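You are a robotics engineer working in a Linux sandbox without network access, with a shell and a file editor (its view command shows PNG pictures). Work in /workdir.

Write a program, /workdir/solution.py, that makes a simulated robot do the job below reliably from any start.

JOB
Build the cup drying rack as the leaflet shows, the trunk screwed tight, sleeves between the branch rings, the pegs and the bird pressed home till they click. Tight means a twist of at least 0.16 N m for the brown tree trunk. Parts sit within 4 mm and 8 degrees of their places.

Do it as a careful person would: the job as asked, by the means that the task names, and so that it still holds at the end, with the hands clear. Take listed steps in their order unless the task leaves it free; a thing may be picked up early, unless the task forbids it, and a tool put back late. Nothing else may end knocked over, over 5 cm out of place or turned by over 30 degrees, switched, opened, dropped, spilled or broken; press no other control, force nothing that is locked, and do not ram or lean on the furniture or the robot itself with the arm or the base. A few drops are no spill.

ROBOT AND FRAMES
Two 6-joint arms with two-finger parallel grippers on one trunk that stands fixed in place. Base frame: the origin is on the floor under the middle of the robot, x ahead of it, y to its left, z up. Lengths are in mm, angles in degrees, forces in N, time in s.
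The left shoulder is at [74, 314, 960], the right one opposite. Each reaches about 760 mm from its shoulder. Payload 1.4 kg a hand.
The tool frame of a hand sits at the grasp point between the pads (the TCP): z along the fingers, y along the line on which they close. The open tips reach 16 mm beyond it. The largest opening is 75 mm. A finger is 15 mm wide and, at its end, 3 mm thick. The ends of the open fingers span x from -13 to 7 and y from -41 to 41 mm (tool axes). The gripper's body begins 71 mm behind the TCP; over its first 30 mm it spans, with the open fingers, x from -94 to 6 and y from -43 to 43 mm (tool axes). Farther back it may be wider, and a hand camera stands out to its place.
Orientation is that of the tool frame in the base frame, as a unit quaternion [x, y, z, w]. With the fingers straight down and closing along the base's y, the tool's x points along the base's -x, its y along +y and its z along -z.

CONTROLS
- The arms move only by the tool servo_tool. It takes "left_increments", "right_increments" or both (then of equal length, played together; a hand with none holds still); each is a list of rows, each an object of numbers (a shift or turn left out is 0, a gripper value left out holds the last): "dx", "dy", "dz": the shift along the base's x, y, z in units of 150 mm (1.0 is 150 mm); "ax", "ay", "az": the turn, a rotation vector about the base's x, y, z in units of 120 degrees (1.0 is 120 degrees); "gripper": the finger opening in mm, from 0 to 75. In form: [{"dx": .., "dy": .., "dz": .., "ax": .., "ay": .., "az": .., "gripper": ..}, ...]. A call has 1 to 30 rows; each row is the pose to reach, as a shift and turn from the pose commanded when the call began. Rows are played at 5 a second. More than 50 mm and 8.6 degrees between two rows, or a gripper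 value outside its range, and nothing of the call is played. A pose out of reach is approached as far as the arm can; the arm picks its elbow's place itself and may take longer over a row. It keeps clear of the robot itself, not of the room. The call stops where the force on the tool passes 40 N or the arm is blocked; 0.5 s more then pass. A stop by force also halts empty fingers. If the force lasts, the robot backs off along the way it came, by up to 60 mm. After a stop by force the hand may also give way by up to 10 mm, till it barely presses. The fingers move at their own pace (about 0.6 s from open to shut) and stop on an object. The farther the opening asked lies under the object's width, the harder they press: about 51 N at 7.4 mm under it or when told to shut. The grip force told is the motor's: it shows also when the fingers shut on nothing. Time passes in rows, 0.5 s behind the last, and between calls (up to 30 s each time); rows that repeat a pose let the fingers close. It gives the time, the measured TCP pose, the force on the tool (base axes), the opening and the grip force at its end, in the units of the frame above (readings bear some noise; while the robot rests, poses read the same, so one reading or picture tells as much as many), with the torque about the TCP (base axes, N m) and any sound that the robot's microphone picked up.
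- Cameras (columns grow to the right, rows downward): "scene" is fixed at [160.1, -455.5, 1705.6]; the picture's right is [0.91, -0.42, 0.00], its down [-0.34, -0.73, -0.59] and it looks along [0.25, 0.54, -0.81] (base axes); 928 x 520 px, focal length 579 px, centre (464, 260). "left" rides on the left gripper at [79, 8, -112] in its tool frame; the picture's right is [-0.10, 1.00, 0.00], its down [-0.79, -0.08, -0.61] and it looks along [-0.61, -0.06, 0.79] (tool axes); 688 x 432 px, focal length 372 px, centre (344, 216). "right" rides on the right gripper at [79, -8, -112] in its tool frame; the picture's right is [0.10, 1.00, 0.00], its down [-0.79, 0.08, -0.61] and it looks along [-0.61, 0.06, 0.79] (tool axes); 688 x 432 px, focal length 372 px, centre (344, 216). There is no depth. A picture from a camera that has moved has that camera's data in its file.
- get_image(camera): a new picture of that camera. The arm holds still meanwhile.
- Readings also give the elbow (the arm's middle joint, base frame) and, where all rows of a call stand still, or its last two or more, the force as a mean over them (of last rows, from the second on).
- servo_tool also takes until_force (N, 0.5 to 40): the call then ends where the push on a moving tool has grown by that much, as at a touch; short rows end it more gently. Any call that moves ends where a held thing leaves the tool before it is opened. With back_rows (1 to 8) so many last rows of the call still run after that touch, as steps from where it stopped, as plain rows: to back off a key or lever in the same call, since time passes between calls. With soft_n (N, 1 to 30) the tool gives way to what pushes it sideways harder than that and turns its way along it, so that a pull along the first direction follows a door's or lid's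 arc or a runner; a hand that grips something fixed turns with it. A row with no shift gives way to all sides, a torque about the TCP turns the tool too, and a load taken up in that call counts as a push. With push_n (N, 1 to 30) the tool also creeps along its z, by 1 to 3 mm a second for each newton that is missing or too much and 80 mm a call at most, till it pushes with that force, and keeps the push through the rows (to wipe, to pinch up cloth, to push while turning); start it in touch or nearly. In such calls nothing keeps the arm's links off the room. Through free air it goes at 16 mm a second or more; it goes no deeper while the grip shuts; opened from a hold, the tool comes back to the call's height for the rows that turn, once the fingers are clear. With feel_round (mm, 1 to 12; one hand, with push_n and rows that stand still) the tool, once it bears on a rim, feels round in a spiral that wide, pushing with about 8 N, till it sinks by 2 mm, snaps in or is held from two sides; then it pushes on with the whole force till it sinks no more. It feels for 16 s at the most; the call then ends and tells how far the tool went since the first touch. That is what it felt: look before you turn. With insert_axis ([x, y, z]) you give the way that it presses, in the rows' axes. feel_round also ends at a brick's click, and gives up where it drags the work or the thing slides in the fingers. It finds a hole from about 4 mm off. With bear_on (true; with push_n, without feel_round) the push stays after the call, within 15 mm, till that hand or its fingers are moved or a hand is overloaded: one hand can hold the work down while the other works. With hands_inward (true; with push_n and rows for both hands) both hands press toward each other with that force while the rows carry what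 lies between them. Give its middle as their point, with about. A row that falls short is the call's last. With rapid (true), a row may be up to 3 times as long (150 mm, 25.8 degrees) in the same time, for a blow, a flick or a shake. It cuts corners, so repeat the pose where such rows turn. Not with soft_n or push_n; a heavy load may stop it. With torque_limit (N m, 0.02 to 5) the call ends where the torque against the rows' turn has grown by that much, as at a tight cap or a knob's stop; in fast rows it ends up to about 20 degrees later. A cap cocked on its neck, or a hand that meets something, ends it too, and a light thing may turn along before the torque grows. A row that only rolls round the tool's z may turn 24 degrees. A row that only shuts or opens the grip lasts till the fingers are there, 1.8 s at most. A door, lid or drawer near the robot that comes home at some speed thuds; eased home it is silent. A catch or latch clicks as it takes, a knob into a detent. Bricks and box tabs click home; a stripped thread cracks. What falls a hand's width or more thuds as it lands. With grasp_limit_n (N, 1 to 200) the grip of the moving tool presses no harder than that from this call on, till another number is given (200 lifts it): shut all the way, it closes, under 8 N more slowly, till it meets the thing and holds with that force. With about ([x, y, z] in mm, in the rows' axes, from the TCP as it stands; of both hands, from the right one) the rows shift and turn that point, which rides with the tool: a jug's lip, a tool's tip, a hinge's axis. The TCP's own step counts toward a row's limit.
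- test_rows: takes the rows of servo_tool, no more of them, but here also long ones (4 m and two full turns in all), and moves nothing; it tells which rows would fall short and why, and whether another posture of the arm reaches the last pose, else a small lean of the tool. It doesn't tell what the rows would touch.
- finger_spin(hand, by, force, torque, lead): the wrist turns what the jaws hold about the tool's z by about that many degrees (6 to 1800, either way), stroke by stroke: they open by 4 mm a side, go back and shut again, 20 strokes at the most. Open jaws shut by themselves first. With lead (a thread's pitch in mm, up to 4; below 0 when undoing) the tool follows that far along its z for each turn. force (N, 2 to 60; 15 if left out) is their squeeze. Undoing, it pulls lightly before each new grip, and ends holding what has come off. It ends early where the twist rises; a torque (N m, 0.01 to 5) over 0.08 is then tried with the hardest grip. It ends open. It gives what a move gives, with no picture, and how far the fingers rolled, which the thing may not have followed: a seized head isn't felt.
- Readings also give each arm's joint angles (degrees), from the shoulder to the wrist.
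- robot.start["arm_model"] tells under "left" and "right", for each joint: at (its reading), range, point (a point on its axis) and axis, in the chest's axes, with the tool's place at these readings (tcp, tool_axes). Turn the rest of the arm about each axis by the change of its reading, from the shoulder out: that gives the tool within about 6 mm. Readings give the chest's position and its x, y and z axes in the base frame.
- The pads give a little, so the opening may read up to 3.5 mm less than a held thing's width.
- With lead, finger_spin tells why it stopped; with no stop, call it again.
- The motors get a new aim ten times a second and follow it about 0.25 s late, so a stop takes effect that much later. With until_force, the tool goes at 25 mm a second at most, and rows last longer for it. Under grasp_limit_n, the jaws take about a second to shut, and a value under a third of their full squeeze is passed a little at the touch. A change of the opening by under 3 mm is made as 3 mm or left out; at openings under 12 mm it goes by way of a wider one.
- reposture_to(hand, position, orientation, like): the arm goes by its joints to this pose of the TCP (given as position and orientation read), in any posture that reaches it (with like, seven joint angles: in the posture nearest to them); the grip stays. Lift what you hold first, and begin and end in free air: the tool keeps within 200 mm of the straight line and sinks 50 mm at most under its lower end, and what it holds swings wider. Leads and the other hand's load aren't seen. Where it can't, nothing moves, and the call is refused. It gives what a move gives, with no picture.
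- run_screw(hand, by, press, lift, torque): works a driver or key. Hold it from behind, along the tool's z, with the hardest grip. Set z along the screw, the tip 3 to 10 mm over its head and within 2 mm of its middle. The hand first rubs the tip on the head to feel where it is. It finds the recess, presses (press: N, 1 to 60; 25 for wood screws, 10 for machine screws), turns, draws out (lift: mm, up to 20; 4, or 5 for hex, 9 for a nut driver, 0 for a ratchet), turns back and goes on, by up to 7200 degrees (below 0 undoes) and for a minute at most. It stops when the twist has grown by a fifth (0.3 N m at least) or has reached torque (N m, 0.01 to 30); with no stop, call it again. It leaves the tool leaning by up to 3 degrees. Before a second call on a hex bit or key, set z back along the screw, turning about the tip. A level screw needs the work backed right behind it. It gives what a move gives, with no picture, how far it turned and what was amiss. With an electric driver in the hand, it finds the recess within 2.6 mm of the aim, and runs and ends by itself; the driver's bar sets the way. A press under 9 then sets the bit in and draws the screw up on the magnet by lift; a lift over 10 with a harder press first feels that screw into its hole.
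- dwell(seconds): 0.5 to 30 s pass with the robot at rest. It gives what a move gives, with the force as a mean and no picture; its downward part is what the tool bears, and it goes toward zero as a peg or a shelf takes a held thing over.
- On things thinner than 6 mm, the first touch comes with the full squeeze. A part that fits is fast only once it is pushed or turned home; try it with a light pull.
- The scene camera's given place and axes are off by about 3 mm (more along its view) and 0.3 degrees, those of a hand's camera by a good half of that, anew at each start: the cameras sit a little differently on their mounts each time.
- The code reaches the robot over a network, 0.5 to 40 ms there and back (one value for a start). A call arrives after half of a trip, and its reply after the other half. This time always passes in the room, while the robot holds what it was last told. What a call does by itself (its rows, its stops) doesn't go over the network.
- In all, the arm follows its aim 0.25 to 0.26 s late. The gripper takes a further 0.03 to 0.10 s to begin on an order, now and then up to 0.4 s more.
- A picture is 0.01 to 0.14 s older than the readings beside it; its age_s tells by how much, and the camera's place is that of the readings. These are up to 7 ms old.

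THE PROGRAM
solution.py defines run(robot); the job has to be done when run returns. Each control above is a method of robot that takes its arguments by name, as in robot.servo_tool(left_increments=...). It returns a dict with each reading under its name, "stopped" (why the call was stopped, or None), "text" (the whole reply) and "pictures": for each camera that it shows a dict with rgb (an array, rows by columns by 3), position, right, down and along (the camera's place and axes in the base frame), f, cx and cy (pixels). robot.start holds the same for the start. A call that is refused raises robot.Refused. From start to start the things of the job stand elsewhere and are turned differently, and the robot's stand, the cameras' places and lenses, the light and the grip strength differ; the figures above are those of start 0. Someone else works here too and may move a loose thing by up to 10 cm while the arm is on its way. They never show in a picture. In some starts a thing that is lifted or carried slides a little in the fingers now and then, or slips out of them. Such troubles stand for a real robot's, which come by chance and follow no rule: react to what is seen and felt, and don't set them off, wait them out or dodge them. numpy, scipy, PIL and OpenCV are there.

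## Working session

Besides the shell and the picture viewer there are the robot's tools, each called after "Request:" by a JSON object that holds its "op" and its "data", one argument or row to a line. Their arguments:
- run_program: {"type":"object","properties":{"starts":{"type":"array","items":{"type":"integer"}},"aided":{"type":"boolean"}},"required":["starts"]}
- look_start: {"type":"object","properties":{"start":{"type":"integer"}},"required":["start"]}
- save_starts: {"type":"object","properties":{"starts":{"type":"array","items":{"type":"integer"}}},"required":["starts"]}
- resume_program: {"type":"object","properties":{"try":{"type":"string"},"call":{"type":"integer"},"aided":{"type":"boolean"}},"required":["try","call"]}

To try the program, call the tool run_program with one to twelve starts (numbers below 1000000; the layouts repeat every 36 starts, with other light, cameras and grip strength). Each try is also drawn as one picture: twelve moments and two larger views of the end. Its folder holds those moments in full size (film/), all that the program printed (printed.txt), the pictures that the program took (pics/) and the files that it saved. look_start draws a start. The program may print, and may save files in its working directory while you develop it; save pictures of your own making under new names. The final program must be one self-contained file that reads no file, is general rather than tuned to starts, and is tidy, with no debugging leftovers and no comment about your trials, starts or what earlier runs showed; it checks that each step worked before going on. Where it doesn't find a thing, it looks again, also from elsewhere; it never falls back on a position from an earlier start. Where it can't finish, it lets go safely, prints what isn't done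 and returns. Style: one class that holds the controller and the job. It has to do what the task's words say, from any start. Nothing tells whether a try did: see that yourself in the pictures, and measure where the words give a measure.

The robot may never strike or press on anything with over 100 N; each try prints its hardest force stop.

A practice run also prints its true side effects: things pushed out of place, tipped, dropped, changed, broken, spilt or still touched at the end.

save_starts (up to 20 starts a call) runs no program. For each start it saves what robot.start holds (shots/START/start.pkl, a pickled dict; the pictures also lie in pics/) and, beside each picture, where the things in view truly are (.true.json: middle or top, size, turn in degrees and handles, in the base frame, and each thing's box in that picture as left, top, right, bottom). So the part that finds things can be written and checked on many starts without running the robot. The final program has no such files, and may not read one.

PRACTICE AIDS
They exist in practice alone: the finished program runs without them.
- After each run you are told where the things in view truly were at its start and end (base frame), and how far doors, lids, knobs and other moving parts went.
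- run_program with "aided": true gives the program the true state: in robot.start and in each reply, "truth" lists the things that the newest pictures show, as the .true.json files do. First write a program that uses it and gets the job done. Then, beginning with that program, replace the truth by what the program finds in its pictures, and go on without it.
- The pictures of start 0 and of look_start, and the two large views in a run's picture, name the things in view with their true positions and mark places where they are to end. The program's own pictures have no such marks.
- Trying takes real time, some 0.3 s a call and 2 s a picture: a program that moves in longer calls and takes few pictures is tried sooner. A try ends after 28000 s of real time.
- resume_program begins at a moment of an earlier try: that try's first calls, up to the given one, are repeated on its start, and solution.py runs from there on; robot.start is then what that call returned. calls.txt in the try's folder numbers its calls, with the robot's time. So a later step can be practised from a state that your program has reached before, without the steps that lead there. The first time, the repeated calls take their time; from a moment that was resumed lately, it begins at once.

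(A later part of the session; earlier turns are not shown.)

```bash
cd /workdir; sed -n 1,420p dev/core.py
```

```text
class RackBuilder:
    """Controller and job. Poses are 4 x 4 matrices; a step that fails raises RuntimeError and is tried anew."""

    def __init__(self, robot):
        self.robot, self.troubles = robot, (RuntimeError, ValueError, robot.Refused)
        self.arms = {hand: SimpleNamespace(offset=np.zeros(6), lag=FRICTION_LAG.copy(), fine=FRICTION_LAG.copy(),
                                           synced=np.ones(6, bool)) for hand in HANDS}
        self.read(robot.start)
        for hand, arm in self.arms.items():
            picture = robot.start["pictures"][hand]
            camera = shift(*picture["position"])
            axes = np.column_stack([picture[axis] for axis in ("right", "down", "along")])
            camera[:3, :3] = Rotation.from_matrix(axes).as_matrix()
            arm.mount = inv(forward(hand, arm.read)) @ camera
            arm.aim = arm.read.copy()
        self.base, self.base_doubt = None, None
        self.trays, self.far = {}, 900.0
        self.loose, self.seated, self.held = [], [], None
        self.active, self.clicked, self.placed, self.firm, self.doubts = "right", False, False, 0, []

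    # ------------------------------------------------------------ moving

    def read(self, reply):
        """Keeps the joint angles and finger openings that a reply tells."""
        self.reply = reply
        for hand, arm in self.arms.items():
            arm.read, arm.width = measured(hand, reply), reply[hand + "_width"]
        news = " ".join([line for line in reply["text"].split("\n") if not line.startswith(("clock", "left_", "right_", "chest", "left joints", "right joints", "stops so far"))]) #dbg
        if news and reply is not self.robot.start: self.note("NEWS", news) #dbg

    def joints(self, hand):
        """The joint angles as they truly are, by the calibration."""
        return self.arms[hand].read + self.arms[hand].offset

    def tool(self, hand):
        return forward(hand, self.joints(hand))

    def holds(self, hand):
        return self.held is not None and self.held.hand == hand

    def send(self, hand, aims, grip=None, pressing=False):
        """Plays aims for the joints as rows; a stop is a fault unless the hand is meant to press."""
        arm, fingers = self.arms[hand], {} if grip is None else {"gripper": float(grip)}
        aims = np.vstack([arm.aim, within_limits(aims)])
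        aims = np.vstack([stepped(hand, first, last, 42, 7.5) for first, last in zip(aims, aims[1:])])
        for k in range(0, len(aims), 30):
            start, poses = forward(hand, arm.aim), forward(hand, aims[k:k + 30])
            steps = np.hstack([(poses[:, :3, 3] - start[:3, 3]) / 150, to_vector(poses @ inv(start))[:, 3:] / 120])
            rows = [dict(zip(("dx", "dy", "dz", "ax", "ay", "az"), map(float, step)), **fingers) for step in steps]
            self.read(self.robot.servo_tool(**{hand + "_increments": rows}))
            arm.aim = inverse(hand, poses[-1])
            for sound in re.findall(r"\b(snap|click|pop)\b", self.reply["text"]):
                self.clicked = sound != "pop"
            stopped = self.reply["stopped"]
            if stopped or "out of reach" in self.reply["text"]:
                self.note("STOP lead", (arm.aim - arm.read).round(1), self.reply[hand + "_ft_force"]) #dbg
                arm.aim, arm.synced[:] = arm.read.copy(), False
                if not stopped:
                    self.steady(hand)
                if pressing or not stopped and np.ptp(aims, axis=0).max() < 0.01:
                    return
                raise RuntimeError(f"the {hand} arm stopped short ({stopped or 'out of reach'})")

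    def steady(self, hand):
        """Makes the pose in which an arm stands its aim, where the two have come apart."""
        arm = self.arms[hand]
        pose = forward(hand, within_limits(arm.read))
        self.read(self.robot.reposture_to(hand=hand, position=pose[:3, 3].tolist(),
                                          orientation=Rotation.from_matrix(pose[:3, :3]).as_quat().tolist(),
                                          like=self.reply[hand + "_joint angles"]))
        arm.aim, arm.synced[:] = inverse(hand, pose), False

    def follow(self, hand, path, pace=25.0, grip=None, wait=0, free=True, anew=True):
        """Leads the joints along a path; each aim runs ahead of its joint by the lag that friction causes.

        pace is the longest step in mm, and wait the number of rows given to the fingers first. A move through free
        air must arrive, if need be with its end played anew; from it the lags are learnt.
        """
        arm = self.arms[hand]
        path = np.vstack([arm.read, np.atleast_2d(path) - arm.offset])
        if joint_room(path[1:]).min() < -5:
            raise RuntimeError(f"a pose is out of the {hand} arm's reach")
        aims, way, anchor, before = [arm.aim] * wait, np.zeros(6), arm.read, arm.read
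        slack = np.clip(arm.aim - arm.read, -arm.lag, arm.lag) * 0.6
        for first, last in zip(path, path[1:]):
            moving = np.abs(last - anchor) > 0.06
            way, anchor = np.where(moving, np.sign(last - anchor), way), np.where(moving, last, anchor)
            slack = np.where(way != 0, way * arm.lag, slack)
            aims += list(stepped(hand, first, last, pace, min(6.5, pace / 3)) + slack)
        self.send(hand, aims + aims[-1:] * 2, grip)
        miss = norm((forward(hand, within_limits(path[-1])) - forward(hand, arm.read))[:3, 3])
        if free and miss > 7: self.note("  miss %.0f" % miss, (arm.read - path[-1]).round(1), arm.read.round()) #dbg
        if free and miss > 15:
            self.steady(hand)
            if miss > 40 or not anew:
                raise RuntimeError(f"the {hand} arm did not get where it was sent")
            self.follow(hand, path[-1] + arm.offset, min(pace, 10), anew=False)
        elif free and arm.read[2] > STRETCHED:
            moved = (np.abs(arm.read - before) > 0.4) & (way != 0)
            error = arm.read + way * arm.lag - arm.aim
            arm.lag -= 0.12 * np.clip(error * way, -1, 1) * (moved & arm.synced)
            arm.aim = arm.aim + error * moved * np.where(arm.synced, 0.25, 1.0)
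            arm.synced |= moved

    def glide(self, hand, pose, pace=10.0, **options):
        """Moves the tool in a straight line."""
        now = self.tool(hand)
        count = 1 + int(norm(pose[:3, 3] - now[:3, 3]) / 20)
        self.follow(hand, inverse(hand, between(now, pose, np.arange(1, count + 1) / count)), pace, **options)

    def settle(self, hand, pose):
        """Glides to a pose, and makes up for what friction leaves of the way."""
        self.glide(hand, pose, 5)
        for _ in range(2):
            if norm(pose[:3, 3] - self.tool(hand)[:3, 3]) > 1.8:
                self.send(hand, [self.arms[hand].aim + 0.8 * (inverse(hand, pose) - self.joints(hand))] * 3)

    def rise(self, hand, height, pace=10.0):
        """Moves the tool straight up; where the arm nears its full stretch or a limit, the shoulder lifts it on."""
        heights = np.linspace(0, height, 8)
        path = inverse(hand, shift(z=heights) @ self.tool(hand))
        cramped = (joint_room(path) < 2) | (path[:, 2] < min(STRETCHED, path[0, 2] - 4))
        straight = heights[max(0, np.argmax(np.append(cramped, True)) - 1)]
        if straight > 0:
            self.glide(hand, shift(z=straight) @ self.tool(hand), pace)
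        if straight < height:
            joints = within_limits(self.joints(hand))
            self.follow(hand, joints + SHOULDER_ONLY * (height - straight) / jacobian(hand, joints)[2, 1], pace)
            self.note("  shoulder lift %.0f of %.0f" % (height - straight, height), joints.round(), self.joints(hand).round()) #dbg

    def fingers(self, hand, width):
        """Opens or shuts the fingers with the arm at rest."""
        self.send(hand, [self.arms[hand].aim] * 4, width)

    def press(self, hand, force, point, drag=0.0):
        """Pushes down with a point of the tool, and may drag it towards the camera's side."""
        arm, push = self.arms[hand], apply(turn(2, yaw_of(self.tool(hand))), (drag, 0, -force))
        aim = arm.read + yield_under(hand, self.joints(hand), point, push) + 1.5 * SHOULDER_ONLY
        self.send(hand, [*stepped(hand, arm.aim, aim, 14, 2.5, least=3), aim, aim], pressing=True)

    def ease(self, hand):
        """Takes the load off the arm."""
        arm = self.arms[hand]
        for _ in range(2):
            if np.any(np.abs(arm.aim - arm.read) > 0.6 * arm.lag):
                self.send(hand, stepped(hand, arm.aim, arm.read, 20, 3, least=3))

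    # ------------------------------------------------------------ keeping clear

    def obstacles(self, but=None, rack=True):
        """Points on the trays' rims, the loose parts and, with rack, the seated ones; one part may be left out."""
        parts = [(part, part.pose) for part in self.loose]
        parts += [(part, self.base @ part.seat) for part in self.seated if rack]
        points = [apply(pose, part.kind.shape.points) for part, pose in parts if part is not but]
        points += [apply(tray, tray_rim(hand)) for hand, tray in self.trays.items()]
        return np.vstack([np.empty((0, 3)), *points])

    def clearance(self, hand, poses, width, points):
        """Distance of the hand, at each of many poses, from points, the table, the robot's stand and the leaflet."""
        corners = apply(poses, np.vstack([box((-94, 8), (-43, 43), (-66, -101)), CAMERA_AT[hand]]))
        x, y, z = np.moveaxis(corners, -1, 0)
        stand = np.minimum(np.hypot(np.maximum(x - STAND_FRONT, 0), np.maximum(z - STAND_TOP, 0)),
                           np.hypot(x - ARM_FOOT[hand][0], y - ARM_FOOT[hand][1]) - 70)
        gaps = np.minimum(np.minimum(stand, self.far + 0.4 * (z - TABLE) - x), z - BASE_TOP)
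        gaps = np.minimum(gaps[:, :-1].min(1), gaps[:, -1] - 22)
        for k, (pose, roll) in enumerate(zip(poses, inverse(hand, poses)[:, 5])):
            seen = apply(inv(pose), points)
            seen = seen[(np.abs(seen - (-12, 0, -130)) < (155, 125, 185)).all(1)]
            gaps[k] = min(gaps[k], hand_distance(hand, width, seen, roll).min(initial=40))
        return gaps

    def margin(self, hand, poses, width, points, lifts=(0.0,), up=0.0):
        """How safe each of many poses is, in mm of clearance; nearness to a joint's limit counts likewise."""
        flat = poses.reshape(-1, 4, 4)
        margins = np.minimum(*(joint_room(inverse(hand, shift(z=z) @ flat)) for z in (0.0, up))) / 2.5
        for z in lifts:
            live = margins > 0
            if live.any():
                margins[live] = np.minimum(margins[live], self.clearance(hand, shift(z=z) @ flat[live], width, points))
        return margins.reshape(poses.shape[:-2])

    def travel(self, hand, pose, grip=None):
        """Goes to a pose by the way that keeps best clear of everything; the other arm makes room first."""
        if self.active != hand:
            self.park(OTHER[hand])
            self.active = hand
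        width = min(self.arms[hand].width, grip or 75)
        self.follow(hand, self.route(hand, pose, width), 30.0, grip if width == grip else None)
        if grip and grip > width + 1:
            self.fingers(hand, grip)

    def park(self, hand):
        """Takes a hand up and out to its own side."""
        side = 1 if hand == "left" else -1
        pose = shift(300, side * 440, 1000) @ hand_down(side * 25, 5)
        if norm(self.tool(hand)[:3, 3] - pose[:3, 3]) > 20:
            self.follow(hand, self.route(hand, pose, self.arms[hand].width), 30.0)

    def gaps_along(self, hand, poses, width, points):
        """How far the hand and its load stay from everything, the other arm included, at each of many poses."""
        load = np.array([[0.0, 0.0, 16.0]])
        if self.holds(hand):
            load = np.vstack([load, apply(self.held.grasp, self.held.kind.shape.points[::6])])
        carried = apply(poses, load)
        gaps = cKDTree(np.vstack([points, [0, 0, 0]])).query(carried, distance_upper_bound=40)[0]
        other = np.linspace(ARM_FOOT[OTHER[hand]][:2], self.tool(OTHER[hand])[:2, 3], 8)
        return np.min([np.minimum(gaps, carried[..., 2] - BASE_TOP).min(1),
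                       norm(poses[:, None, :2, 3] - other, axis=-1).min(1) / 2 - 85,
                       self.clearance(hand, poses, (width, self.arms[hand].width), points)], axis=0)

    def route(self, hand, pose, width):
        """Joint angles to pass on the way to a pose: straight there, up and over, or else by a random detour."""
        ends = np.array([self.joints(hand), inverse(hand, pose)])
        ways, points, dice = [ends], self.obstacles()[::3], np.random.default_rng(0)
        for height, pull in zip((30, 60, 60, 110, 110, 170, 170, 230, 230), (0, 0, 60, 0, 70, 0, 90, 70, 150)):
            vias = np.array([raised(hand, joints, height, pull) for joints in ends])
            ways += [np.vstack([ends[0], via, ends[1]]) for via in (vias, vias[0], vias[1])]
        plain = len(ways)
        for _ in range(150):
            lifted = [raised(hand, joints, dice.uniform(25, 70), 0) for joints in ends]
            middle = ends[0] + dice.uniform(0.2, 1) * (ends[1] - ends[0])
            middle += dice.normal((0, -8, -8, 0, 0, 0), (16, 12, 12, 20, 12, 12))
            vias = [via for via in (lifted[0], middle, lifted[1]) if joint_room(via) > 5]
            ways.append(np.vstack([ends[0], *vias, ends[1]]))
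        at_ends = self.gaps_along(hand, forward(hand, ends), width, points)
        least, best, lack, gap = np.inf, None, np.inf, 0.0
        for count, way in enumerate(ways):
            if count >= plain and (lack < 0 or lack < 6 and count > 70):
                break
            joints = np.vstack([stepped(hand, first, last, 16, 5) for first, last in zip(way, way[1:])])
            if len(joints) >= least or joint_room(way[1:-1]).min(initial=9) < 5:
                continue
            gaps, steps = self.gaps_along(hand, forward(hand, joints), width, points), np.arange(len(joints))
            wanted = np.minimum(14, np.minimum(at_ends[0] + 1.5 * steps, at_ends[1] + 1.5 * steps[::-1]) - 1)
            cost = len(joints) + (np.maximum(32 - gaps, 0) ** 3).sum() / 150 + 10 * (np.maximum(9 - gaps, 0) ** 2).sum()
            if cost < least:
                least, best, lack, gap = cost, way[1:], (wanted - gaps).max(), gaps[wanted > gaps].min(initial=40)
        if count > plain: self.note("route", len(best), "lack %.0f gap %.0f" % (lack, gap), at_ends.round(), "tried", count) #dbg
        if gap < 1.5 and lack > 2:
            raise RuntimeError(f"there is no clear way for the {hand} arm")
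        return best

    # ------------------------------------------------------------ seeing

    def look(self, hand):
        """Takes a picture with a hand's camera, and marks what the hand itself hides."""
        arm, tool = self.arms[hand], self.tool(hand)
        view = make_view(self.robot.get_image(camera=hand)["pictures"][hand], tool @ arm.mount)
        view.hand, view.read, view.tool = hand, arm.read, tool
        view.hidden = paint(view, hand_solids(arm.width), tool, 5)
        self.keep(view) #dbg
        return view

    def look_at(self, hand, target, height, aside=0.0):
        """Takes a picture of a place from about that height, from a direction that lies aside of the arm's own."""
        yaw, tilt, z, back = np.meshgrid(bearing(target - ARM_FOOT[hand]) + aside * np.linspace(1, 0, 4),
                                         np.arange(-15, 36, 5.0), height + np.array([0, 30, 60]), (0, 40, -40, -90))
        behind = apply(hand_down(0, tilt), self.arms[hand].mount[:3, 3])
        reach = (z + behind[..., 2] - target[2]) * np.tan(np.radians(tilt + 27)) + behind[..., 0] + back
        poses = shift(target[0], target[1], z) @ turn(2, yaw) @ shift(-reach) @ hand_down(0, tilt)
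        wish = np.abs(tilt) / 10 + np.abs(yaw - yaw.flat[0]) / 12 + (z - height) / 25 + np.abs(back) / 15
        margins = self.margin(hand, poses, 75, self.obstacles()[::3])
        gaps = self.clearance(hand, poses.reshape(-1, 4, 4), 75, self.obstacles()[::9]).reshape(yaw.shape)
        best = np.argmax(5 * np.minimum(margins, 3) + 0.5 * np.minimum(gaps, 25) - wish)
        self.travel(hand, poses.reshape(-1, 4, 4)[best], grip=None if self.holds(hand) else 75)
        view = self.look(hand)
        if self.holds(hand):
            view.hidden |= paint(view, self.held.kind.shape.solids, view.tool @ self.held.grasp, 6)
        return view

    def cover(self, view, parts, grow=4):
        """What the hand and some seated parts hide."""
        hidden = view.hidden.copy()
        for part in parts:
            hidden |= paint(view, part.kind.standing.solids, self.base @ part.seat, grow)
        return hidden

    def in_front(self, view, pose):
        """The seated parts that are nearer to the camera than a pose."""
        reach = norm((pose - view.pose)[:2, 3]) - 12
        return [part for part in self.seated if norm((self.base @ part.seat - view.pose)[:2, 3]) < reach]

    def floor_under(self, place):
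        """The height of what a part stands on."""
        if np.all(np.abs(apply(inv(self.base), place)[:2]) < BASE_HALF):
            return BASE_TOP
        in_tray = any(np.all(np.abs(apply(inv(tray), place)[:2]) < TRAYS[hand][1]) for hand, tray in self.trays.items())
        return TRAY_FLOOR if in_tray else TABLE

    def search_base(self, view):
        """The base anywhere in a picture: its rough place, and its fit if that is sound."""
        xs, ys = np.arange(120, 760, 6.0), np.arange(-330, 380, 6.0)
        chart = top_down(view, 1.5 * likeness(view.rgb, "lawn") - 0.5, BASE_TOP, xs, ys)
        covered, rough = best_rectangle(chart, xs, ys, BASE_HALF - 3, np.arange(0, 180, 6))
        if covered < 0.1:
            return None, None
        rough, fits = shift(z=BASE_TOP) @ rough, []
        poses = [rough @ shift(along) @ turn(2, flip) for flip in (0, 180) for along in (0, -14, 14)]
        for pose in poses + ([] if self.base is None else [self.base]):
            hidden = view.hidden.copy()
            for part in self.seated:
                hidden |= paint(view, part.kind.standing.solids, pose @ part.seat, 8)
            found = fit(view, BASE_EDGE, pose, spread((10, 10, 16), 4), hidden, draws=4000)
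            found = fit(view, BASE, found.pose, summed(2 * found.doubt, spread(3, 1.2)), hidden, draws=3000)
            fits.append(fit(view, BASE, found.pose, spread(2, 1), hidden))
        best = max(fits, key=lambda found: found.share)
        self.note("search base %.2f %d" % (best.share, best.count), to_vector(best.pose)); self.show(view, [(BASE, best.pose)]) #dbg
        return rough, best if best.share > 0.8 and best.count > 120 or best.share > 0.93 and best.count > 55 else None

    def find_base(self, hand):
        """Looks for the base, from one side after another, and notes where it stands."""
        middle = np.array([430.0, 20.0, BASE_TOP])
        target = middle if self.base is None else self.base[:3, 3]
        for aside in (0, 0, 35, -35, 20, -20):
            view = self.look_at(hand, target, 985 if self.base is None or self.seated else 940, aside)
            rough, found = self.search_base(view)
            if found:
                self.set_base(found.pose)
                return view, found
            target = middle if rough is None else rough[:3, 3]
        raise RuntimeError("the base was not found")

    def set_base(self, pose):
        """Notes that the base stands level at a pose, which later pictures are free to correct."""
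        self.base, self.base_doubt = shift(*pose[:2, 3], BASE_TOP) @ turn(2, yaw_of(pose)), None

    def see_rack(self, view, load=0, play=1.0, stack=False, pressed=False):
        """Refines the base's pose from its marks and, if asked, from what stands on the stud.

        play is how far it may have slid. An arm that presses on it bends, and is not quite where it is read.
        """
        camera = inv(self.base) @ view.pose
        doubt = spread(2.5, 0.7, camera)
        if self.base_doubt is not None:
            doubt = summed(self.base_doubt, spread(0.3, 0.08, camera))
        doubt = summed(doubt, spread((play, play, 0), (0, 0, 0.5 * play)))
        if pressed:
            foot = inv(self.base) @ view.tool @ self.held.grasp
            doubt = summed(doubt, spread((2, 2, 3), (0.4, 0.4, 0.8), foot), spread(0.5, 0.3, camera))
        found = fit(view, BASE, self.base, doubt, self.cover(view, self.seated) | load, 3000 if pressed else 1500)
        sure = found.share > 0.7 and found.count > 30 or found.share > 0.88 and found.count > 17
        text = "base %.2f/%d" % (found.share, found.count); before = self.base; items = [(BASE, found.pose)] #dbg
        if sure:
            self.base, doubt = found.pose, found.doubt
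        pile = [part for part in self.seated if norm(part.seat[:2, 3] - STUD) < 5] if stack else []
        for part in pile:
            others = [other for other in pile if other.seat[2, 3] > part.seat[2, 3] + 5]
            found = fit(view, posed(part.kind.shape, part.seat), self.base, summed(doubt, spread(0.15, 0.1, part.seat)),
                        self.cover(view, others, 2) | load)
            text += " %s %.2f/%d" % (part.kind.name[:3], found.share, found.count); items.append((part.kind.shape, found.pose @ part.seat)) #dbg
            if found.share > 0.6 and found.count > 25:
                self.base, doubt, sure = found.pose, found.doubt, True
        self.base_doubt = doubt
        self.text = text + " by %s" % to_vector(inv(before) @ self.base).round(1); self.items = items #dbg
        return sure

    def calibrate(self):
        """Finds each arm's joint offsets and its camera's place from several pictures of the base."""
        sights, cameras = [], np.zeros((2, 3))
        for hand in HANDS:
            view, found = self.find_base(hand)
            for viewpoint in (None, (50, 0, 70, 150), (-40, 0, 90, 130), (0, 20, 60, 160), (0, -10, 60, 100)):
                if viewpoint:
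                    view = self.look_round(hand, *viewpoint)
                    found = fit(view, BASE, self.base, spread(6, 1.6, inv(self.base) @ view.pose), draws=3000)
                    self.note("calib %.2f %d" % (found.share, found.count)) if found.share < .9 else 0 #dbg
                if found.share > 0.8 and found.count > 60:
                    sights.append((hand, view.read, inv(view.pose) @ found.pose))
                    cameras = self.solve_offsets(sights)
        for hand, camera in zip(HANDS, cameras):
            self.arms[hand].mount = shift(*camera) @ self.arms[hand].mount

    def look_round(self, hand, aside, tilt, back, height):
        """Takes a picture of the base from a pose relative to it, drawn in as far as the arm's reach asks."""
        out = self.base[:3, 3] - ARM_FOOT[hand]
        pose = shift(*self.base[:3, 3]) @ turn(2, aside + bearing(out)) @ shift(-back, 0, height) @ hand_down(0, tilt)
        poses = shift(*np.outer(-out[:2] / norm(out[:2]), np.arange(0, 160, 10))) @ pose
        self.travel(hand, poses[np.argmax(np.minimum(joint_room(inverse(hand, poses)), 4))])
        return self.look(hand)

    def solve_offsets(self, sights):
        """Joint offsets and the base's pose that explain all sights of it; gives the shifts of the cameras."""
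        def misfit(values):
            base, own = shift(*values[:3]) @ turn(2, values[3]), dict(zip(HANDS, values[4:].reshape(2, 9)))
            errors = [own[hand] / (0.7, 0.8, 1.0, 2.0, 1.5, 2.0, 1.2, 1.2, 1.2) for hand in HANDS]
            errors.append([values[2] - BASE_TOP])
            for hand, joints, seen in sights:
                camera = forward(hand, joints + own[hand][:6]) @ shift(*own[hand][6:]) @ self.arms[hand].mount
                errors.append(to_vector(seen @ inv(base) @ camera) / (1, 1, 1, 0.2, 0.2, 0.2))
            return np.concatenate(errors)

        start = np.concatenate([self.base[:3, 3], [yaw_of(self.base)], np.zeros(18)])
        result = least_squares(misfit, start, loss="soft_l1", f_scale=1.5)
        self.set_base(shift(*result.x[:3]) @ turn(2, result.x[3]))
        for hand, own in zip(HANDS, result.x[4:].reshape(2, 9)):
            self.arms[hand].offset = own[:6]
        if len(sights) > 8: self.note("offsets", result.x[4:].round(1), "rms", result.fun[19:].reshape(-1, 6).std(0).round(1)) #dbg
        return result.x[4:].reshape(2, 9)[:, 6:]

    def survey(self, hand):
        """Finds a hand's tray and the parts in it."""
        side, (colour, half) = 1 if hand == "left" else -1, TRAYS[hand]
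        xs, ys = np.arange(150, 780, 3.0), side * 300 + np.arange(-340, 340, 3.0)
        target, chart = np.array([self.base[0, 3], self.base[1, 3] + side * 290, TRAY_FLOOR]), 0
        kinds = list({id(step[0]): step[0] for step in LEAFLET if step[0].hand == hand}.values())
        for part in self.loose:
            part.worth *= part.kind.hand != hand
        for k, (aside, across) in enumerate(((0, 0), (0, 70), (0, -70), (30, 0), (-30, 0), (20, 90), (-20, -90))):
            view = self.look_at(hand, target + side * across * Y, 965, aside)
            chart = chart + top_down(view, likeness(view.rgb, colour) - 0.04, TRAY_RIM - 1, xs, ys)
            self.trays[hand] = best_rectangle(np.clip(chart, -0.08, 1), xs, ys, half, np.arange(-16, 16.1, 1))[1]
            target = self.trays[hand][:3, 3] + TRAY_FLOOR * Z
            self.note("tray", to_vector(self.trays[hand])[[0, 1, 5]]) #dbg
            for sort in kinds:
                self.spot(view, sort, self.trays[hand], half + (-10 if sort.planted else 110))
            self.show(view, [(p.kind.standing, p.pose) for p in self.loose]) #dbg
            if k >= 2 and not any(map(self.missing, kinds)) and all(part.worth for part in self.loose):
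                break
```

```bash
cd /workdir; sed -n 421,830p dev/core.py
```

```text
    def missing(self, sort):
        """How many parts of a sort are still to be found."""
        return sum(step[0] is sort for step in LEAFLET) - sum(part.kind is sort for part in self.loose + self.seated)

    def spot(self, view, sort, frame, half):
        """Adds the parts of a sort that a picture shows standing in a rectangle to the loose ones, or betters them."""
        others = np.array([(0, 0)] + [part.pose[:2, 3] for part in self.loose if part.kind is not sort and part.worth])

        def wanted(places):
            inside = (np.abs(apply(inv(frame), places)[:, :2]) < half).all(1)
            # A part with pins stands only in holes, and one in the base's holes is seated.
            off_base = (np.abs(apply(inv(self.base), places)[:, :2]) > BASE_HALF + 10).any(1)
            free = off_base & (norm(places[:, None, :2] - others, axis=-1).min(1) > 35)
            return inside & free if sort.planted else inside

        step = {5: 5, 90: 10, 180: 5, 360: 45}[sort.period]
        yaws = np.arange(0, sort.period, step)
        if sort is HOOP:
            yaws = yaw_of(self.trays[sort.hand]) + 90 + step * np.arange(-1, 2)
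        fits = []
        for pose in proposals(view, sort.standing, shift(z=TRAY_FLOOR) @ turn(2, yaws), wanted, 12):
            middle, rise = apply(pose, sort.shape.points.mean(0)), self.floor_under(pose[:3, 3]) - TRAY_FLOOR
            pose = shift(*on_level(view, project(view, middle), middle[2] + rise) - middle) @ pose
            fits.append(fit(view, sort.standing, pose, spread((4, 4, 1), (0.7, 0.7, step / 2))))
        taken = self.cover(view, self.seated, 0)
        for found in sorted(fits, key=lambda found: -found.share ** 3 * found.count):
            whole = len(outline(view, sort.standing, found.pose, None, 10000)[0])
            body, worth = paint(view, sort.standing.solids, found.pose), found.share ** 3 * found.count / max(whole, 1)
            if found.share < 0.8 or found.count < max(25, 0.55 * whole) or (body & taken).sum() > 0.4 * body.sum():
                continue
            taken |= body
            self.register(SimpleNamespace(kind=sort, pose=upright(found.pose), worth=worth))

    def register(self, new):
        """Counts a part as loose, in the stead of those that were seen less well at its place or are too many."""
        rivals = [part for part in self.loose if norm((part.pose - new.pose)[:2, 3]) < 21]
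        if not rivals and not self.missing(new.kind):
            rivals = sorted((part for part in self.loose if part.kind is new.kind), key=lambda part: part.worth)[:1]
        room = self.missing(new.kind) or any(part.kind is new.kind for part in rivals)
        if room and all(part.worth < new.worth for part in rivals):
            self.forget(*rivals)
            self.loose.append(new)

    def forget(self, *parts):
        """Strikes parts off the loose ones."""
        self.loose = [part for part in self.loose if not any(part is gone for gone in parts)]

    def search(self, sort, near):
        """Looks for a part round a place, then all over the table."""
        side = 1 if sort.hand == "left" else -1
        tray, base = self.trays[sort.hand][:3, 3], self.base[:3, 3]
        places = (near, near + 60 * Y, near - 60 * Y, tray + side * 60 * Y, (tray + base) / 2, base)
        for place, aside in zip(places, (0, 30, -30, 0, 0, 0)):
            view = self.look_at(sort.hand, np.append(place[:2], TRAY_FLOOR), 940, aside)
            self.spot(view, sort, shift(self.far / 2 + 100), (self.far / 2 - 70, 640))
            self.show(view, [(p.kind.standing, p.pose) for p in self.loose]) #dbg
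            if not self.missing(sort):
                return

    # ------------------------------------------------------------ the base

    def work_place(self, turning=False):
        """Where the base has room between the trays, and how it must stand for both arms to reach all of it.

        The table goes at least as far as the trays do. So the base keeps off the table's edge by keeping level with
        them: as well as the arms' reach allows, and in any case while it is turned.
        """
        middle = min(tray[0, 3] for tray in self.trays.values())
        x, y = (grid.ravel() for grid in np.meshgrid(middle + np.arange(-80, 100, 5.0), np.arange(-200, 260, 2.0)))
        spots = shift(x, y, BASE_TOP)
        gaps = np.min([norm(np.maximum(np.abs((inv(self.trays[hand]) @ spots)[:, :2, 3]) - TRAYS[hand][1], 0), axis=1)
                       for hand in HANDS], axis=0) - 160
        farthest = np.min([foot[0] + np.sqrt(np.maximum(WORK_REACH[hand] ** 2 - (y - foot[1]) ** 2, 0))
                           for hand, foot in ARM_FOOT.items()], axis=0)
        wish = np.maximum(np.minimum(390, 385 + 0.5 * y), np.clip(farthest, (middle - 25) * turning, middle - 15))
        spot = spots[np.argmax(np.minimum(gaps, 20) - 0.01 * np.abs(y - 30) - 0.4 * np.abs(x - wish))]
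        self.note("gap", gaps.max()) #dbg
        bearings = [bearing(spot[:3, 3] - ARM_FOOT[hand]) for hand in HANDS]
        return spot @ turn(2, np.mean(bearings) + 45)

    def bring_base(self, near=12.0, aligned=7.0):
        """Slides the base to the work place, unless it stands that near to it and is that well aligned."""
        goal, left = self.work_place(), []
        while len(left) < 3 or left[-1] < left[-3] - 10:
            away, angle = goal[:3, 3] - self.base[:3, 3], wrap(yaw_of(goal) - yaw_of(self.base))
            self.note("base off", away, angle) #dbg
            if norm(away) < near and abs(angle) < aligned:
                return
            left.append(norm(away) + abs(angle))
            if abs(angle) > 15:
                away = self.work_place(turning=True)[:3, 3] - self.base[:3, 3]
            shifts = np.linspace(0, 1, 2 + int(norm(away) / 15)) if norm(away) > 5 else np.zeros(1)
            turns = np.linspace(0, angle, 2 + int(abs(angle) / 8))[1:] if abs(angle) > 3 else np.zeros(0)
            way = shift(*np.outer(away, shifts)) @ self.base
            if not self.haul(np.concatenate([way, way[-1] @ turn(2, turns)])):
                return
            self.find_base(self.active)

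    def haul(self, way):
        """Spreads the fingers in the well and slides the base along as much of a way as one grip allows, if any."""
        yaw, tilt = (grid.ravel() for grid in np.meshgrid(np.arange(0, 360, 12.0), (5.0, 15.0, 25.0, 35.0)))
        holds = shift(*WELL, -5) @ hand_down(yaw, tilt) @ shift(z=-10)
        points, plans = self.obstacles(rack=False)[::3], []
        for hand in (hand for hand in HANDS if not self.holds(hand)):
            margins = np.full((len(way), len(holds)), -1.0)
            margins[0] = self.margin(hand, way[0] @ holds, 32, self.obstacles(), lifts=(0, 40), up=50)
            for k in range(1, len(way)):
                live = margins[k - 1] > 4
                ahead = self.margin(hand, way[k] @ holds[live], 32, points, up=40)
                margins[k, live] = np.minimum(margins[k - 1, live], ahead)
            steps = (margins > 4).sum(0)
            least = margins[steps - 1, np.arange(len(holds))]
            worth = steps + np.minimum(least, 12) / 6 - tilt / 30 + (hand == self.active)
            plans.append((worth.max(), hand, holds[worth.argmax()], steps[worth.argmax()]))
        _, hand, hold, steps = max(plans, key=lambda plan: plan[0])
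        self.note("haul", hand, steps, "of", len(way), "tilt %.0f" % (180 - lean_of(hold))) #dbg
        if steps < 2:
            return False
        self.travel(hand, shift(z=45) @ self.base @ hold, grip=12)
        if not self.see_rack(self.look(hand), play=3) or norm(self.base[:2, 3] - way[0][:2, 3]) > 12:
            return True
        path = []
        for before, pose in zip(way, way[1:steps]):
            move = np.append(pose[:3, 3] - before[:3, 3], 85 * np.radians(to_vector(inv(before) @ pose)[5]))
            move, joints = move / norm(move), inverse(hand, pose @ hold)
            path.append(joints + yield_under(hand, joints, inv(hold)[:3, 3], 3.5 * move[:3] - 2 * Z, 0.33 * move[3]))
        self.glide(hand, shift(z=15) @ self.base @ hold)
        self.glide(hand, self.base @ hold, 5)
        try:
            self.fingers(hand, 50)
            if self.arms[hand].width < 40:
                self.follow(hand, path, 14, free=False)
                self.ease(hand)
                self.set_base(self.tool(hand) @ inv(hold))
                self.note("hauled, off by", to_vector(inv(way[steps - 1]) @ self.tool(hand) @ inv(hold)).round(1)) #dbg
        finally:
            self.fingers(hand, 12)
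        self.rise(hand, 45)
        return True

    # ------------------------------------------------------------ taking a part

    def rate(self, sort, frame, grasps, widths, points, lifts):
        """The margins of grasps of a part that stands in a frame, and how much they are worth."""
        margins = self.margin(sort.hand, frame @ grasps, widths, points, lifts, max(lifts))
        joints = inverse(sort.hand, frame @ grasps)
        strain = np.abs(joints[..., 4:]).sum(-1) + 6 * np.maximum(54 - joints[..., 2], 0)
        worth = 2 * np.minimum(margins, 1.5) + np.minimum(margins, 4) + 0.15 * np.minimum(margins, 10)
        return np.array([margins, worth - 0.006 * strain])

    def rate_stand(self, sort, frame, grasps, but=None):
        """Rates grasps of a loose part, for taking it up or standing it down."""
        return self.rate(sort, frame, grasps, (sort.thick - 8, sort.thick + sort.gap), self.obstacles(but), (0, 20, 45))

    def rate_seat(self, step, grasps):
        """Rates grasps of a part over its place, for the way in and for letting go."""
        sort, place, entry, seat = step
        low = max(seat, entry - 30)
        frame, points = self.base @ shift(*place, low), self.obstacles()
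        rating = self.rate(sort, frame, grasps, (sort.thick + 2, sort.thick + 9), points, (0, 15, entry + 25 - low))
        if sort.slant:
            leaning = shift(z=entry - low) @ slanted(grasps, sort.slant) @ grasps
            rating = np.minimum(rating, self.rate(sort, frame, leaning, sort.thick, points, (0, 15)))
        return rating

    def plan_grasp(self, part, step):
        """The hand's pose on a part, in the part's frame, that suits both where it stands and where it goes."""
        sort = part.kind
        here, there = np.full((2, 2) + sort.fits.shape[1:], -50.0)
        grasps, fits = sort.grasps[0], sort.fits[0]
        here[:, fits] = self.rate_stand(sort, part.pose, grasps[fits], part)
        there[:, fits] = self.rate_seat(step, grasps[fits])
        there = best_spin(sort, there)
        blind = sort.blind[0]
        if sort is TRUNK:
            there[0] = np.where(blind > 0, np.minimum(there[0], 2 - blind / 8), there[0])
        there[1] += sort.merit[0] - (blind > 0) * (1.2 + blind / 30)
        best = np.unravel_index((here[1] + there[1]).argmax(), fits.shape)
        return SimpleNamespace(part=part, grasp=grasps[best], worth=here[1][best] + there[1][best],
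                               margin=min(here[0][best], there[0][best]), there=there)

    def better_place(self, part):
        """A place in the open from which a part is easy to take."""
        sort, foot = part.kind, ARM_FOOT[part.kind.hand]
        if sort is TRUNK:
            return self.base @ shift(*CLEARING)
        x, y = (grid.ravel() for grid in np.meshgrid(np.arange(-110, 111, 10.0), np.arange(-80, 81, 10.0)))
        spots = apply(self.trays[sort.hand], np.column_stack([x, y, np.full(len(x), TRAY_FLOOR)]))
        free = cKDTree(self.obstacles(part)[:, :2]).query(spots[:, :2])[0]
        return shift(*spots[np.argmax(np.minimum(free, 60) - 0.1 * np.abs(norm((spots - foot)[:, :2], axis=1) - 400))])

    def plan_detour(self, plan):
        """How to take a part and stand it elsewhere, so that it can be taken anew as its place needs."""
        part, sort, rest = plan.part, plan.part.kind, self.better_place(plan.part)
        here = np.full((2,) + sort.fits.shape, -50.0)
        here[:, sort.fits] = self.rate_stand(sort, part.pose, sort.grasps[sort.fits], part)
        midway, detours = self.rate_stand(sort, rest, sort.grasps, part), []
        for spin in range(0, sort.period, 15):
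            turned = np.roll(midway, -spin // 5, axis=-1)
            down = best_spin(sort, turned)
            first, second = (here[1] + down[1] + sort.merit).argmax(), (turned[1, 0] + plan.there[1]).argmax()
            stages = ((here, first), (down, first), (turned, second), (plan.there, second))
            margins, worths = np.transpose([rating.reshape(2, -1)[:, k] for rating, k in stages])
            detours.append(SimpleNamespace(grasp=sort.grasps.reshape(-1, 4, 4)[first], rest=rest @ turn(2, spin),
                                           worth=worths.sum() + sort.merit.flat[first], margin=margins.min()))
        return max(detours, key=lambda detour: detour.worth)

    def fetch(self, step):
        """Takes a part for a step. One that can't be held as its place needs is first stood somewhere better."""
        sort = step[0]
        if not any(part.kind is sort for part in self.loose):
            self.search(sort, self.trays[sort.hand][:3, 3])
        parts = [part for part in self.loose if part.kind is sort]
        in_the_way = [part for part in parts if self.floor_under(part.pose[:3, 3]) == BASE_TOP]
        if not parts:
            raise RuntimeError(f"no {sort.name} was found")
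        plan = max((self.plan_grasp(part, step) for part in in_the_way or parts), key=lambda plan: plan.worth)
        self.note("plan", sort.name, plan.part.pose[:3, 3].round(), "worth %.1f margin %.1f" % (plan.worth, plan.margin)) #dbg
        for _ in range(2):
            if plan.margin >= 2 or sort.planted or in_the_way and self.seated:
                break
            detour = self.plan_detour(plan)
            self.note("detour margin %.1f" % detour.margin, to_vector(detour.rest)[[0, 1, 5]].round()) #dbg
            if detour.margin < plan.margin + 0.8:
                break
            self.take(plan.part, detour.grasp)
            plan = self.plan_grasp(self.set_down(detour.rest), step)
            self.note("plan worth %.1f margin %.1f" % (plan.worth, plan.margin)) #dbg
        self.take(plan.part, plan.grasp)

    def take(self, part, grasp):
        """Picks up a part and measures how it lies in the fingers."""
        sort = part.kind
        hand, arm = sort.hand, self.arms[sort.hand]
        self.note("take", sort.name, part.pose[:3, 3].round(), "tilt %.0f z %.0f" % (180 - lean_of(grasp), grasp[2, 3]), inverse(hand, part.pose @ grasp).round()) #dbg
        self.travel(hand, shift(z=40) @ part.pose @ grasp, grip=sort.thick + sort.gap)
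        view = self.look(hand)
        found = see_standing(view, sort, part.pose)
        self.note("  seen %.2f/%d" % (found.share, found.count), to_vector(inv(part.pose) @ found.pose).round(1)); self.show(view, [(sort.standing, found.pose)]) #dbg
        if found.share < 0.6 or found.count < 30:
            self.forget(part)
            self.rise(hand, 60)
            self.survey(hand)
            if self.missing(sort):
                self.search(sort, part.pose[:3, 3])
            raise RuntimeError(f"the {sort.name} was not where it had been")
        part.pose = found.pose
        self.glide(hand, shift(z=12) @ part.pose @ grasp)
        self.settle(hand, part.pose @ grasp)
        tool = self.tool(hand)
        self.fingers(hand, 0)
        self.note("  grip %.1f" % arm.width, "off", to_vector(inv(part.pose @ grasp) @ tool).round(1), "moved", to_vector(inv(tool) @ self.tool(hand))[:3].round(1)) #dbg
        if not sort.thick - 2.7 < arm.width < sort.thick + 2.5:
            self.fingers(hand, sort.thick + sort.gap)
            self.rise(hand, 45)
            raise RuntimeError(f"the fingers missed the {sort.name}")
        self.forget(part)
        lie = inv(tool) @ part.pose
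        lie[1, 3] -= apply(lie, grasp[2, 3] * Z)[1]  # the fingers have centred it
        doubt = summed(found.doubt, spread((0.5, 1.5, 0.5), (1.2, 0.5, 1.5), inv(lie)))
        self.held = SimpleNamespace(kind=sort, hand=hand, origin=part.pose, grasp=lie, prior=lie, doubt=doubt,
                                    bias=np.zeros(3), share=1.0, tried=False)
        self.rise(hand, 18, pace=5)
        self.rise(hand, 40 + self.height_to_clear(part.pose) + (tool - self.tool(hand))[2, 3])
        self.see_held(self.look(hand))
        self.note("  lifted", self.text2); self.show(self.view, self.items2) #dbg

    def height_to_clear(self, pose):
        """How far a part that is on the trunk must rise to come off it."""
        place = (inv(self.base) @ pose)[:3, 3]
        return max(0.0, TRUNK_TOP - place[2]) if self.seated and norm(place[:2] - STUD) < 9 else 0.0

    def set_down(self, rest):
        """Stands the held part on a level place and lets go of it."""
        held, sort, hand = self.held, self.held.kind, self.held.hand
        grasps = turn(2, np.arange(0, 360, sort.period)) @ inv(held.grasp)
        pose = rest @ grasps[self.rate_stand(sort, rest, grasps)[1].argmax()]
        self.travel(hand, shift(z=25) @ pose)
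        self.glide(hand, shift(z=8) @ pose)
        self.glide(hand, shift(z=-4) @ pose, 3, free=False)
        self.ease(hand)
        part = SimpleNamespace(kind=sort, pose=upright(self.tool(hand) @ held.grasp), worth=0.5)
        self.note("  set down", part.pose[:3, 3].round(1), rest[:3, 3].round(1)) #dbg
        part.pose[2, 3] = rest[2, 3]
        self.fingers(hand, sort.thick + sort.gap)
        self.held = None
        self.loose.append(part)
        if sort is not TRUNK:
            self.rise(hand, 35)
        return part

    def see_held(self, view):
        """Measures anew how the part lies in the fingers; it may have slid between the pads. Gives what it hides."""
        held, shape = self.held, self.held.kind.shape
        if self.arms[held.hand].width < held.kind.thick - 4.5:
            raise RuntimeError(f"the {held.kind.name} slipped out")
        pads, pose = inv(held.prior), view.tool @ held.prior
        hidden = self.cover(view, self.in_front(view, pose))
        sunk = shape.points[apply(inv(self.base) @ pose, shape.points)[:, 2] < -1]
        if len(sunk):
            hidden |= paint(view, [sunk], pose, 2)
        last = fit(view, shape, view.tool @ shift(*-held.bias) @ held.grasp, 0.3 * held.doubt, hidden)
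        found = fit(view, shape, pose, held.doubt, hidden)
        found = first = last if last.score > found.score + 0.02 else found
        self.text2 = "held %.2f/%d" % (found.share, found.count) #dbg
        play = summed(spread((1.2, 0.5, 1.2), (0.5, 1.5, 1), pads), spread(0, (0, 0, 1.5)))
        if first.share < max(0.7, held.share - 0.11):
            doubt = summed(spread((4, 0.7, 4), (0.7, 5, 1), pads), spread(0, (0, 0, 3)))
            slides = [shift(z=z) for z in (0, -7, 7, -14, 14)]
            slides += [pads @ turn(1, angle) @ held.prior for angle in (-12, 12, -24, 24)]
            if held.kind.period in (90, 360):
                slides += [turn(2, spin) for spin in (-8, 8, -16, 16, -24, 24)]
            for slide in slides:
                slid = fit(view, shape, fit(view, shape, pose @ slide, doubt, hidden, draws=2500).pose, play, hidden)
                gain = min(0.22, max(0.1, (1 - first.share) / 2))
                if slid.share > max(first.share + gain, found.share, 0.5) and slid.count > first.count:
                    found = slid
                if found.share > 0.92:
                    break
            self.text2 += " w%.2f" % found.share #dbg
            held.share = found.share
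        held.share = max(held.share * (held.share < 1), found.share)
        if found is not first:
            held.prior, held.doubt, held.bias = inv(view.tool) @ found.pose, play, np.zeros(3)
            self.text2 += " SLID" #dbg
        if held.kind is BIRD:  # a finger may have turned it by its tail, which hardly changes its outline
            found = max((fit(view, shape, found.pose @ turn(2, spin), spread(0.4, (0.4, 0.4, 4)), hidden)
                         for spin in (0, -8, 8, -16, 16)),
                        key=lambda spun: spun.score - 0.001 * abs(yaw_of(inv(found.pose) @ spun.pose)))
        self.text2 += " by %s" % to_vector(inv(view.tool @ held.grasp) @ found.pose).round(1); self.items2 = [(shape, found.pose)]; self.view = view #dbg
        if found.share > 0.4:
            lie = inv(view.tool) @ found.pose
            held.grasp = shift(*held.bias) @ (between_flats(lie, found.doubt) if held.kind is HOOP else lie)
        return paint(view, shape.solids, view.tool @ held.grasp, 3)

    def set_depth(self, above):
        """Moves the held part's estimate along the camera's ray, as it seemed that far above what it rests on."""
        held = self.held
        ray = held.grasp[:3, 3] - self.arms[held.hand].mount[:3, 3]
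        fall = -(inv(self.base) @ self.tool(held.hand))[2, :3] @ ray
        change = ray * np.clip(above, -4, 4) / fall
        held.grasp, held.bias = shift(*change) @ held.grasp, held.bias + change

    # ------------------------------------------------------------ putting it in

    def watch(self, entry, play=1.0, pressed=False):
        """Sees the held part and the rack in one picture; gives the part's pose on the base, and if that is sure."""
        view = self.look(self.held.hand)
        load, stack = self.see_held(view), entry == TRUNK_TOP
        sure = self.see_rack(view, load, play, stack, pressed) or self.see_rack(view, load, 6, stack, pressed)
        pose = inv(self.base) @ view.tool @ self.held.grasp; self.note("    at", pose[:3, 3].round(1), "lean %.1f" % lean_of(pose), self.text2, self.text); self.show(view, self.items + self.items2) #dbg
        return inv(self.base) @ view.tool @ self.held.grasp, sure

    def landing(self, goal):
        """Where the held part would come down if only the shoulder moved.

        Gives the miss in x, y and yaw, the steps of the wrist that mend it, and the shoulder's step.
        """
        hand, grasp = self.held.hand, self.held.grasp
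        pose, slopes = self.tool(hand) @ grasp, jacobian(hand, self.joints(hand), grasp[:3, 3])
        way = np.append(goal[:3, 3] - pose[:3, 3], to_vector(goal @ inv(pose))[5])
        steps = np.linalg.solve(slopes[[0, 1, 2, 5]][:, [1, 3, 4, 5]], way)
        miss = np.append(way[:2] - slopes[:2, 1] * way[2] / slopes[2, 1], way[3])
        return miss, np.append(np.zeros(3), steps[1:]), steps[0]

    def nudge(self, hand, steps, use):
        """Turns some wrist joints a little. A joint sticks and has play, so it backs off and comes in from one side."""
        arm = self.arms[hand]
        target = arm.read + steps
        arm.rest = np.where(use, target + 0.3 * arm.fine, arm.rest)
        back, final = np.where(use, target - arm.lag - 1.0, arm.rest), np.where(use, target + arm.fine, arm.rest)
        self.send(hand, [*stepped(hand, arm.aim, back, 40, 7), back, final, final])
        arm.fine += 0.3 * np.clip(target - arm.read, -1, 1) * use
        self.trace.append((np.where(use, arm.read - target, np.nan)[3:]).round(1).tolist()) #dbg

    def line_up(self, goal, tolerance):
        """Nudges the wrist till the part would come down on the goal; gives how far it moved the part."""
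        hand, moved = self.held.hand, None
        twist = {5: 6.0, 180: 0.7}.get(self.held.kind.period, 2.0)
        self.trace = [] #dbg
        for count in range(16):
            miss, steps, _ = self.landing(goal)
            moved = norm(miss[:2]) if moved is None else moved
            if norm(miss[:2]) < tolerance + 0.03 * count and abs(miss[2]) < twist or count == 15:
                self.note("      lined up in", count, miss.round(1), "from %.1f" % moved, self.trace) #dbg
                break
            slopes = jacobian(hand, self.joints(hand), self.held.grasp[:3, 3])
            effect = np.abs(steps) * np.hypot(norm(slopes[:2], axis=0) / tolerance, slopes[5] / twist)
            self.nudge(hand, steps, effect >= min(0.6, effect.max()))
        return moved

    def approach(self, step):
        """Brings the held part near its place; gives the pose on the base at which it is to enter."""
        sort, place, entry, _ = step
        hand, spins = sort.hand, turn(2, np.arange(0, 360, sort.period))
        worth = self.rate_seat(step, spins @ inv(self.held.grasp))[1]
        goal = shift(*place, entry) @ spins[worth.argmax()]
        tool = self.base @ goal @ inv(self.held.grasp)
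        self.note("  enter margin %.1f" % self.rate_seat(step, spins @ inv(self.held.grasp))[0][worth.argmax()], inverse(hand, tool).round()) #dbg
        self.set_base(self.base)
        # From a little behind, the camera sees more of the base.
        firsts = shift(*apply(turn(2, yaw_of(tool)), np.outer((40, 20, 0), X)).T) @ shift(z=28) @ tool
        load = apply(firsts @ self.held.grasp, sort.shape.points[::4])
        gaps = cKDTree(self.obstacles()).query(load)[0].min(1)
        gaps = np.minimum(gaps - 5, self.margin(hand, firsts, sort.thick, self.obstacles()))
        self.travel(hand, firsts[np.argmax(np.append(gaps[:-1], 9) > 8) if entry < TRUNK_TOP else -1])
        if not self.watch(entry, 3)[1]:
            self.held.tried = False
            raise RuntimeError("the base was not where it had been")
```

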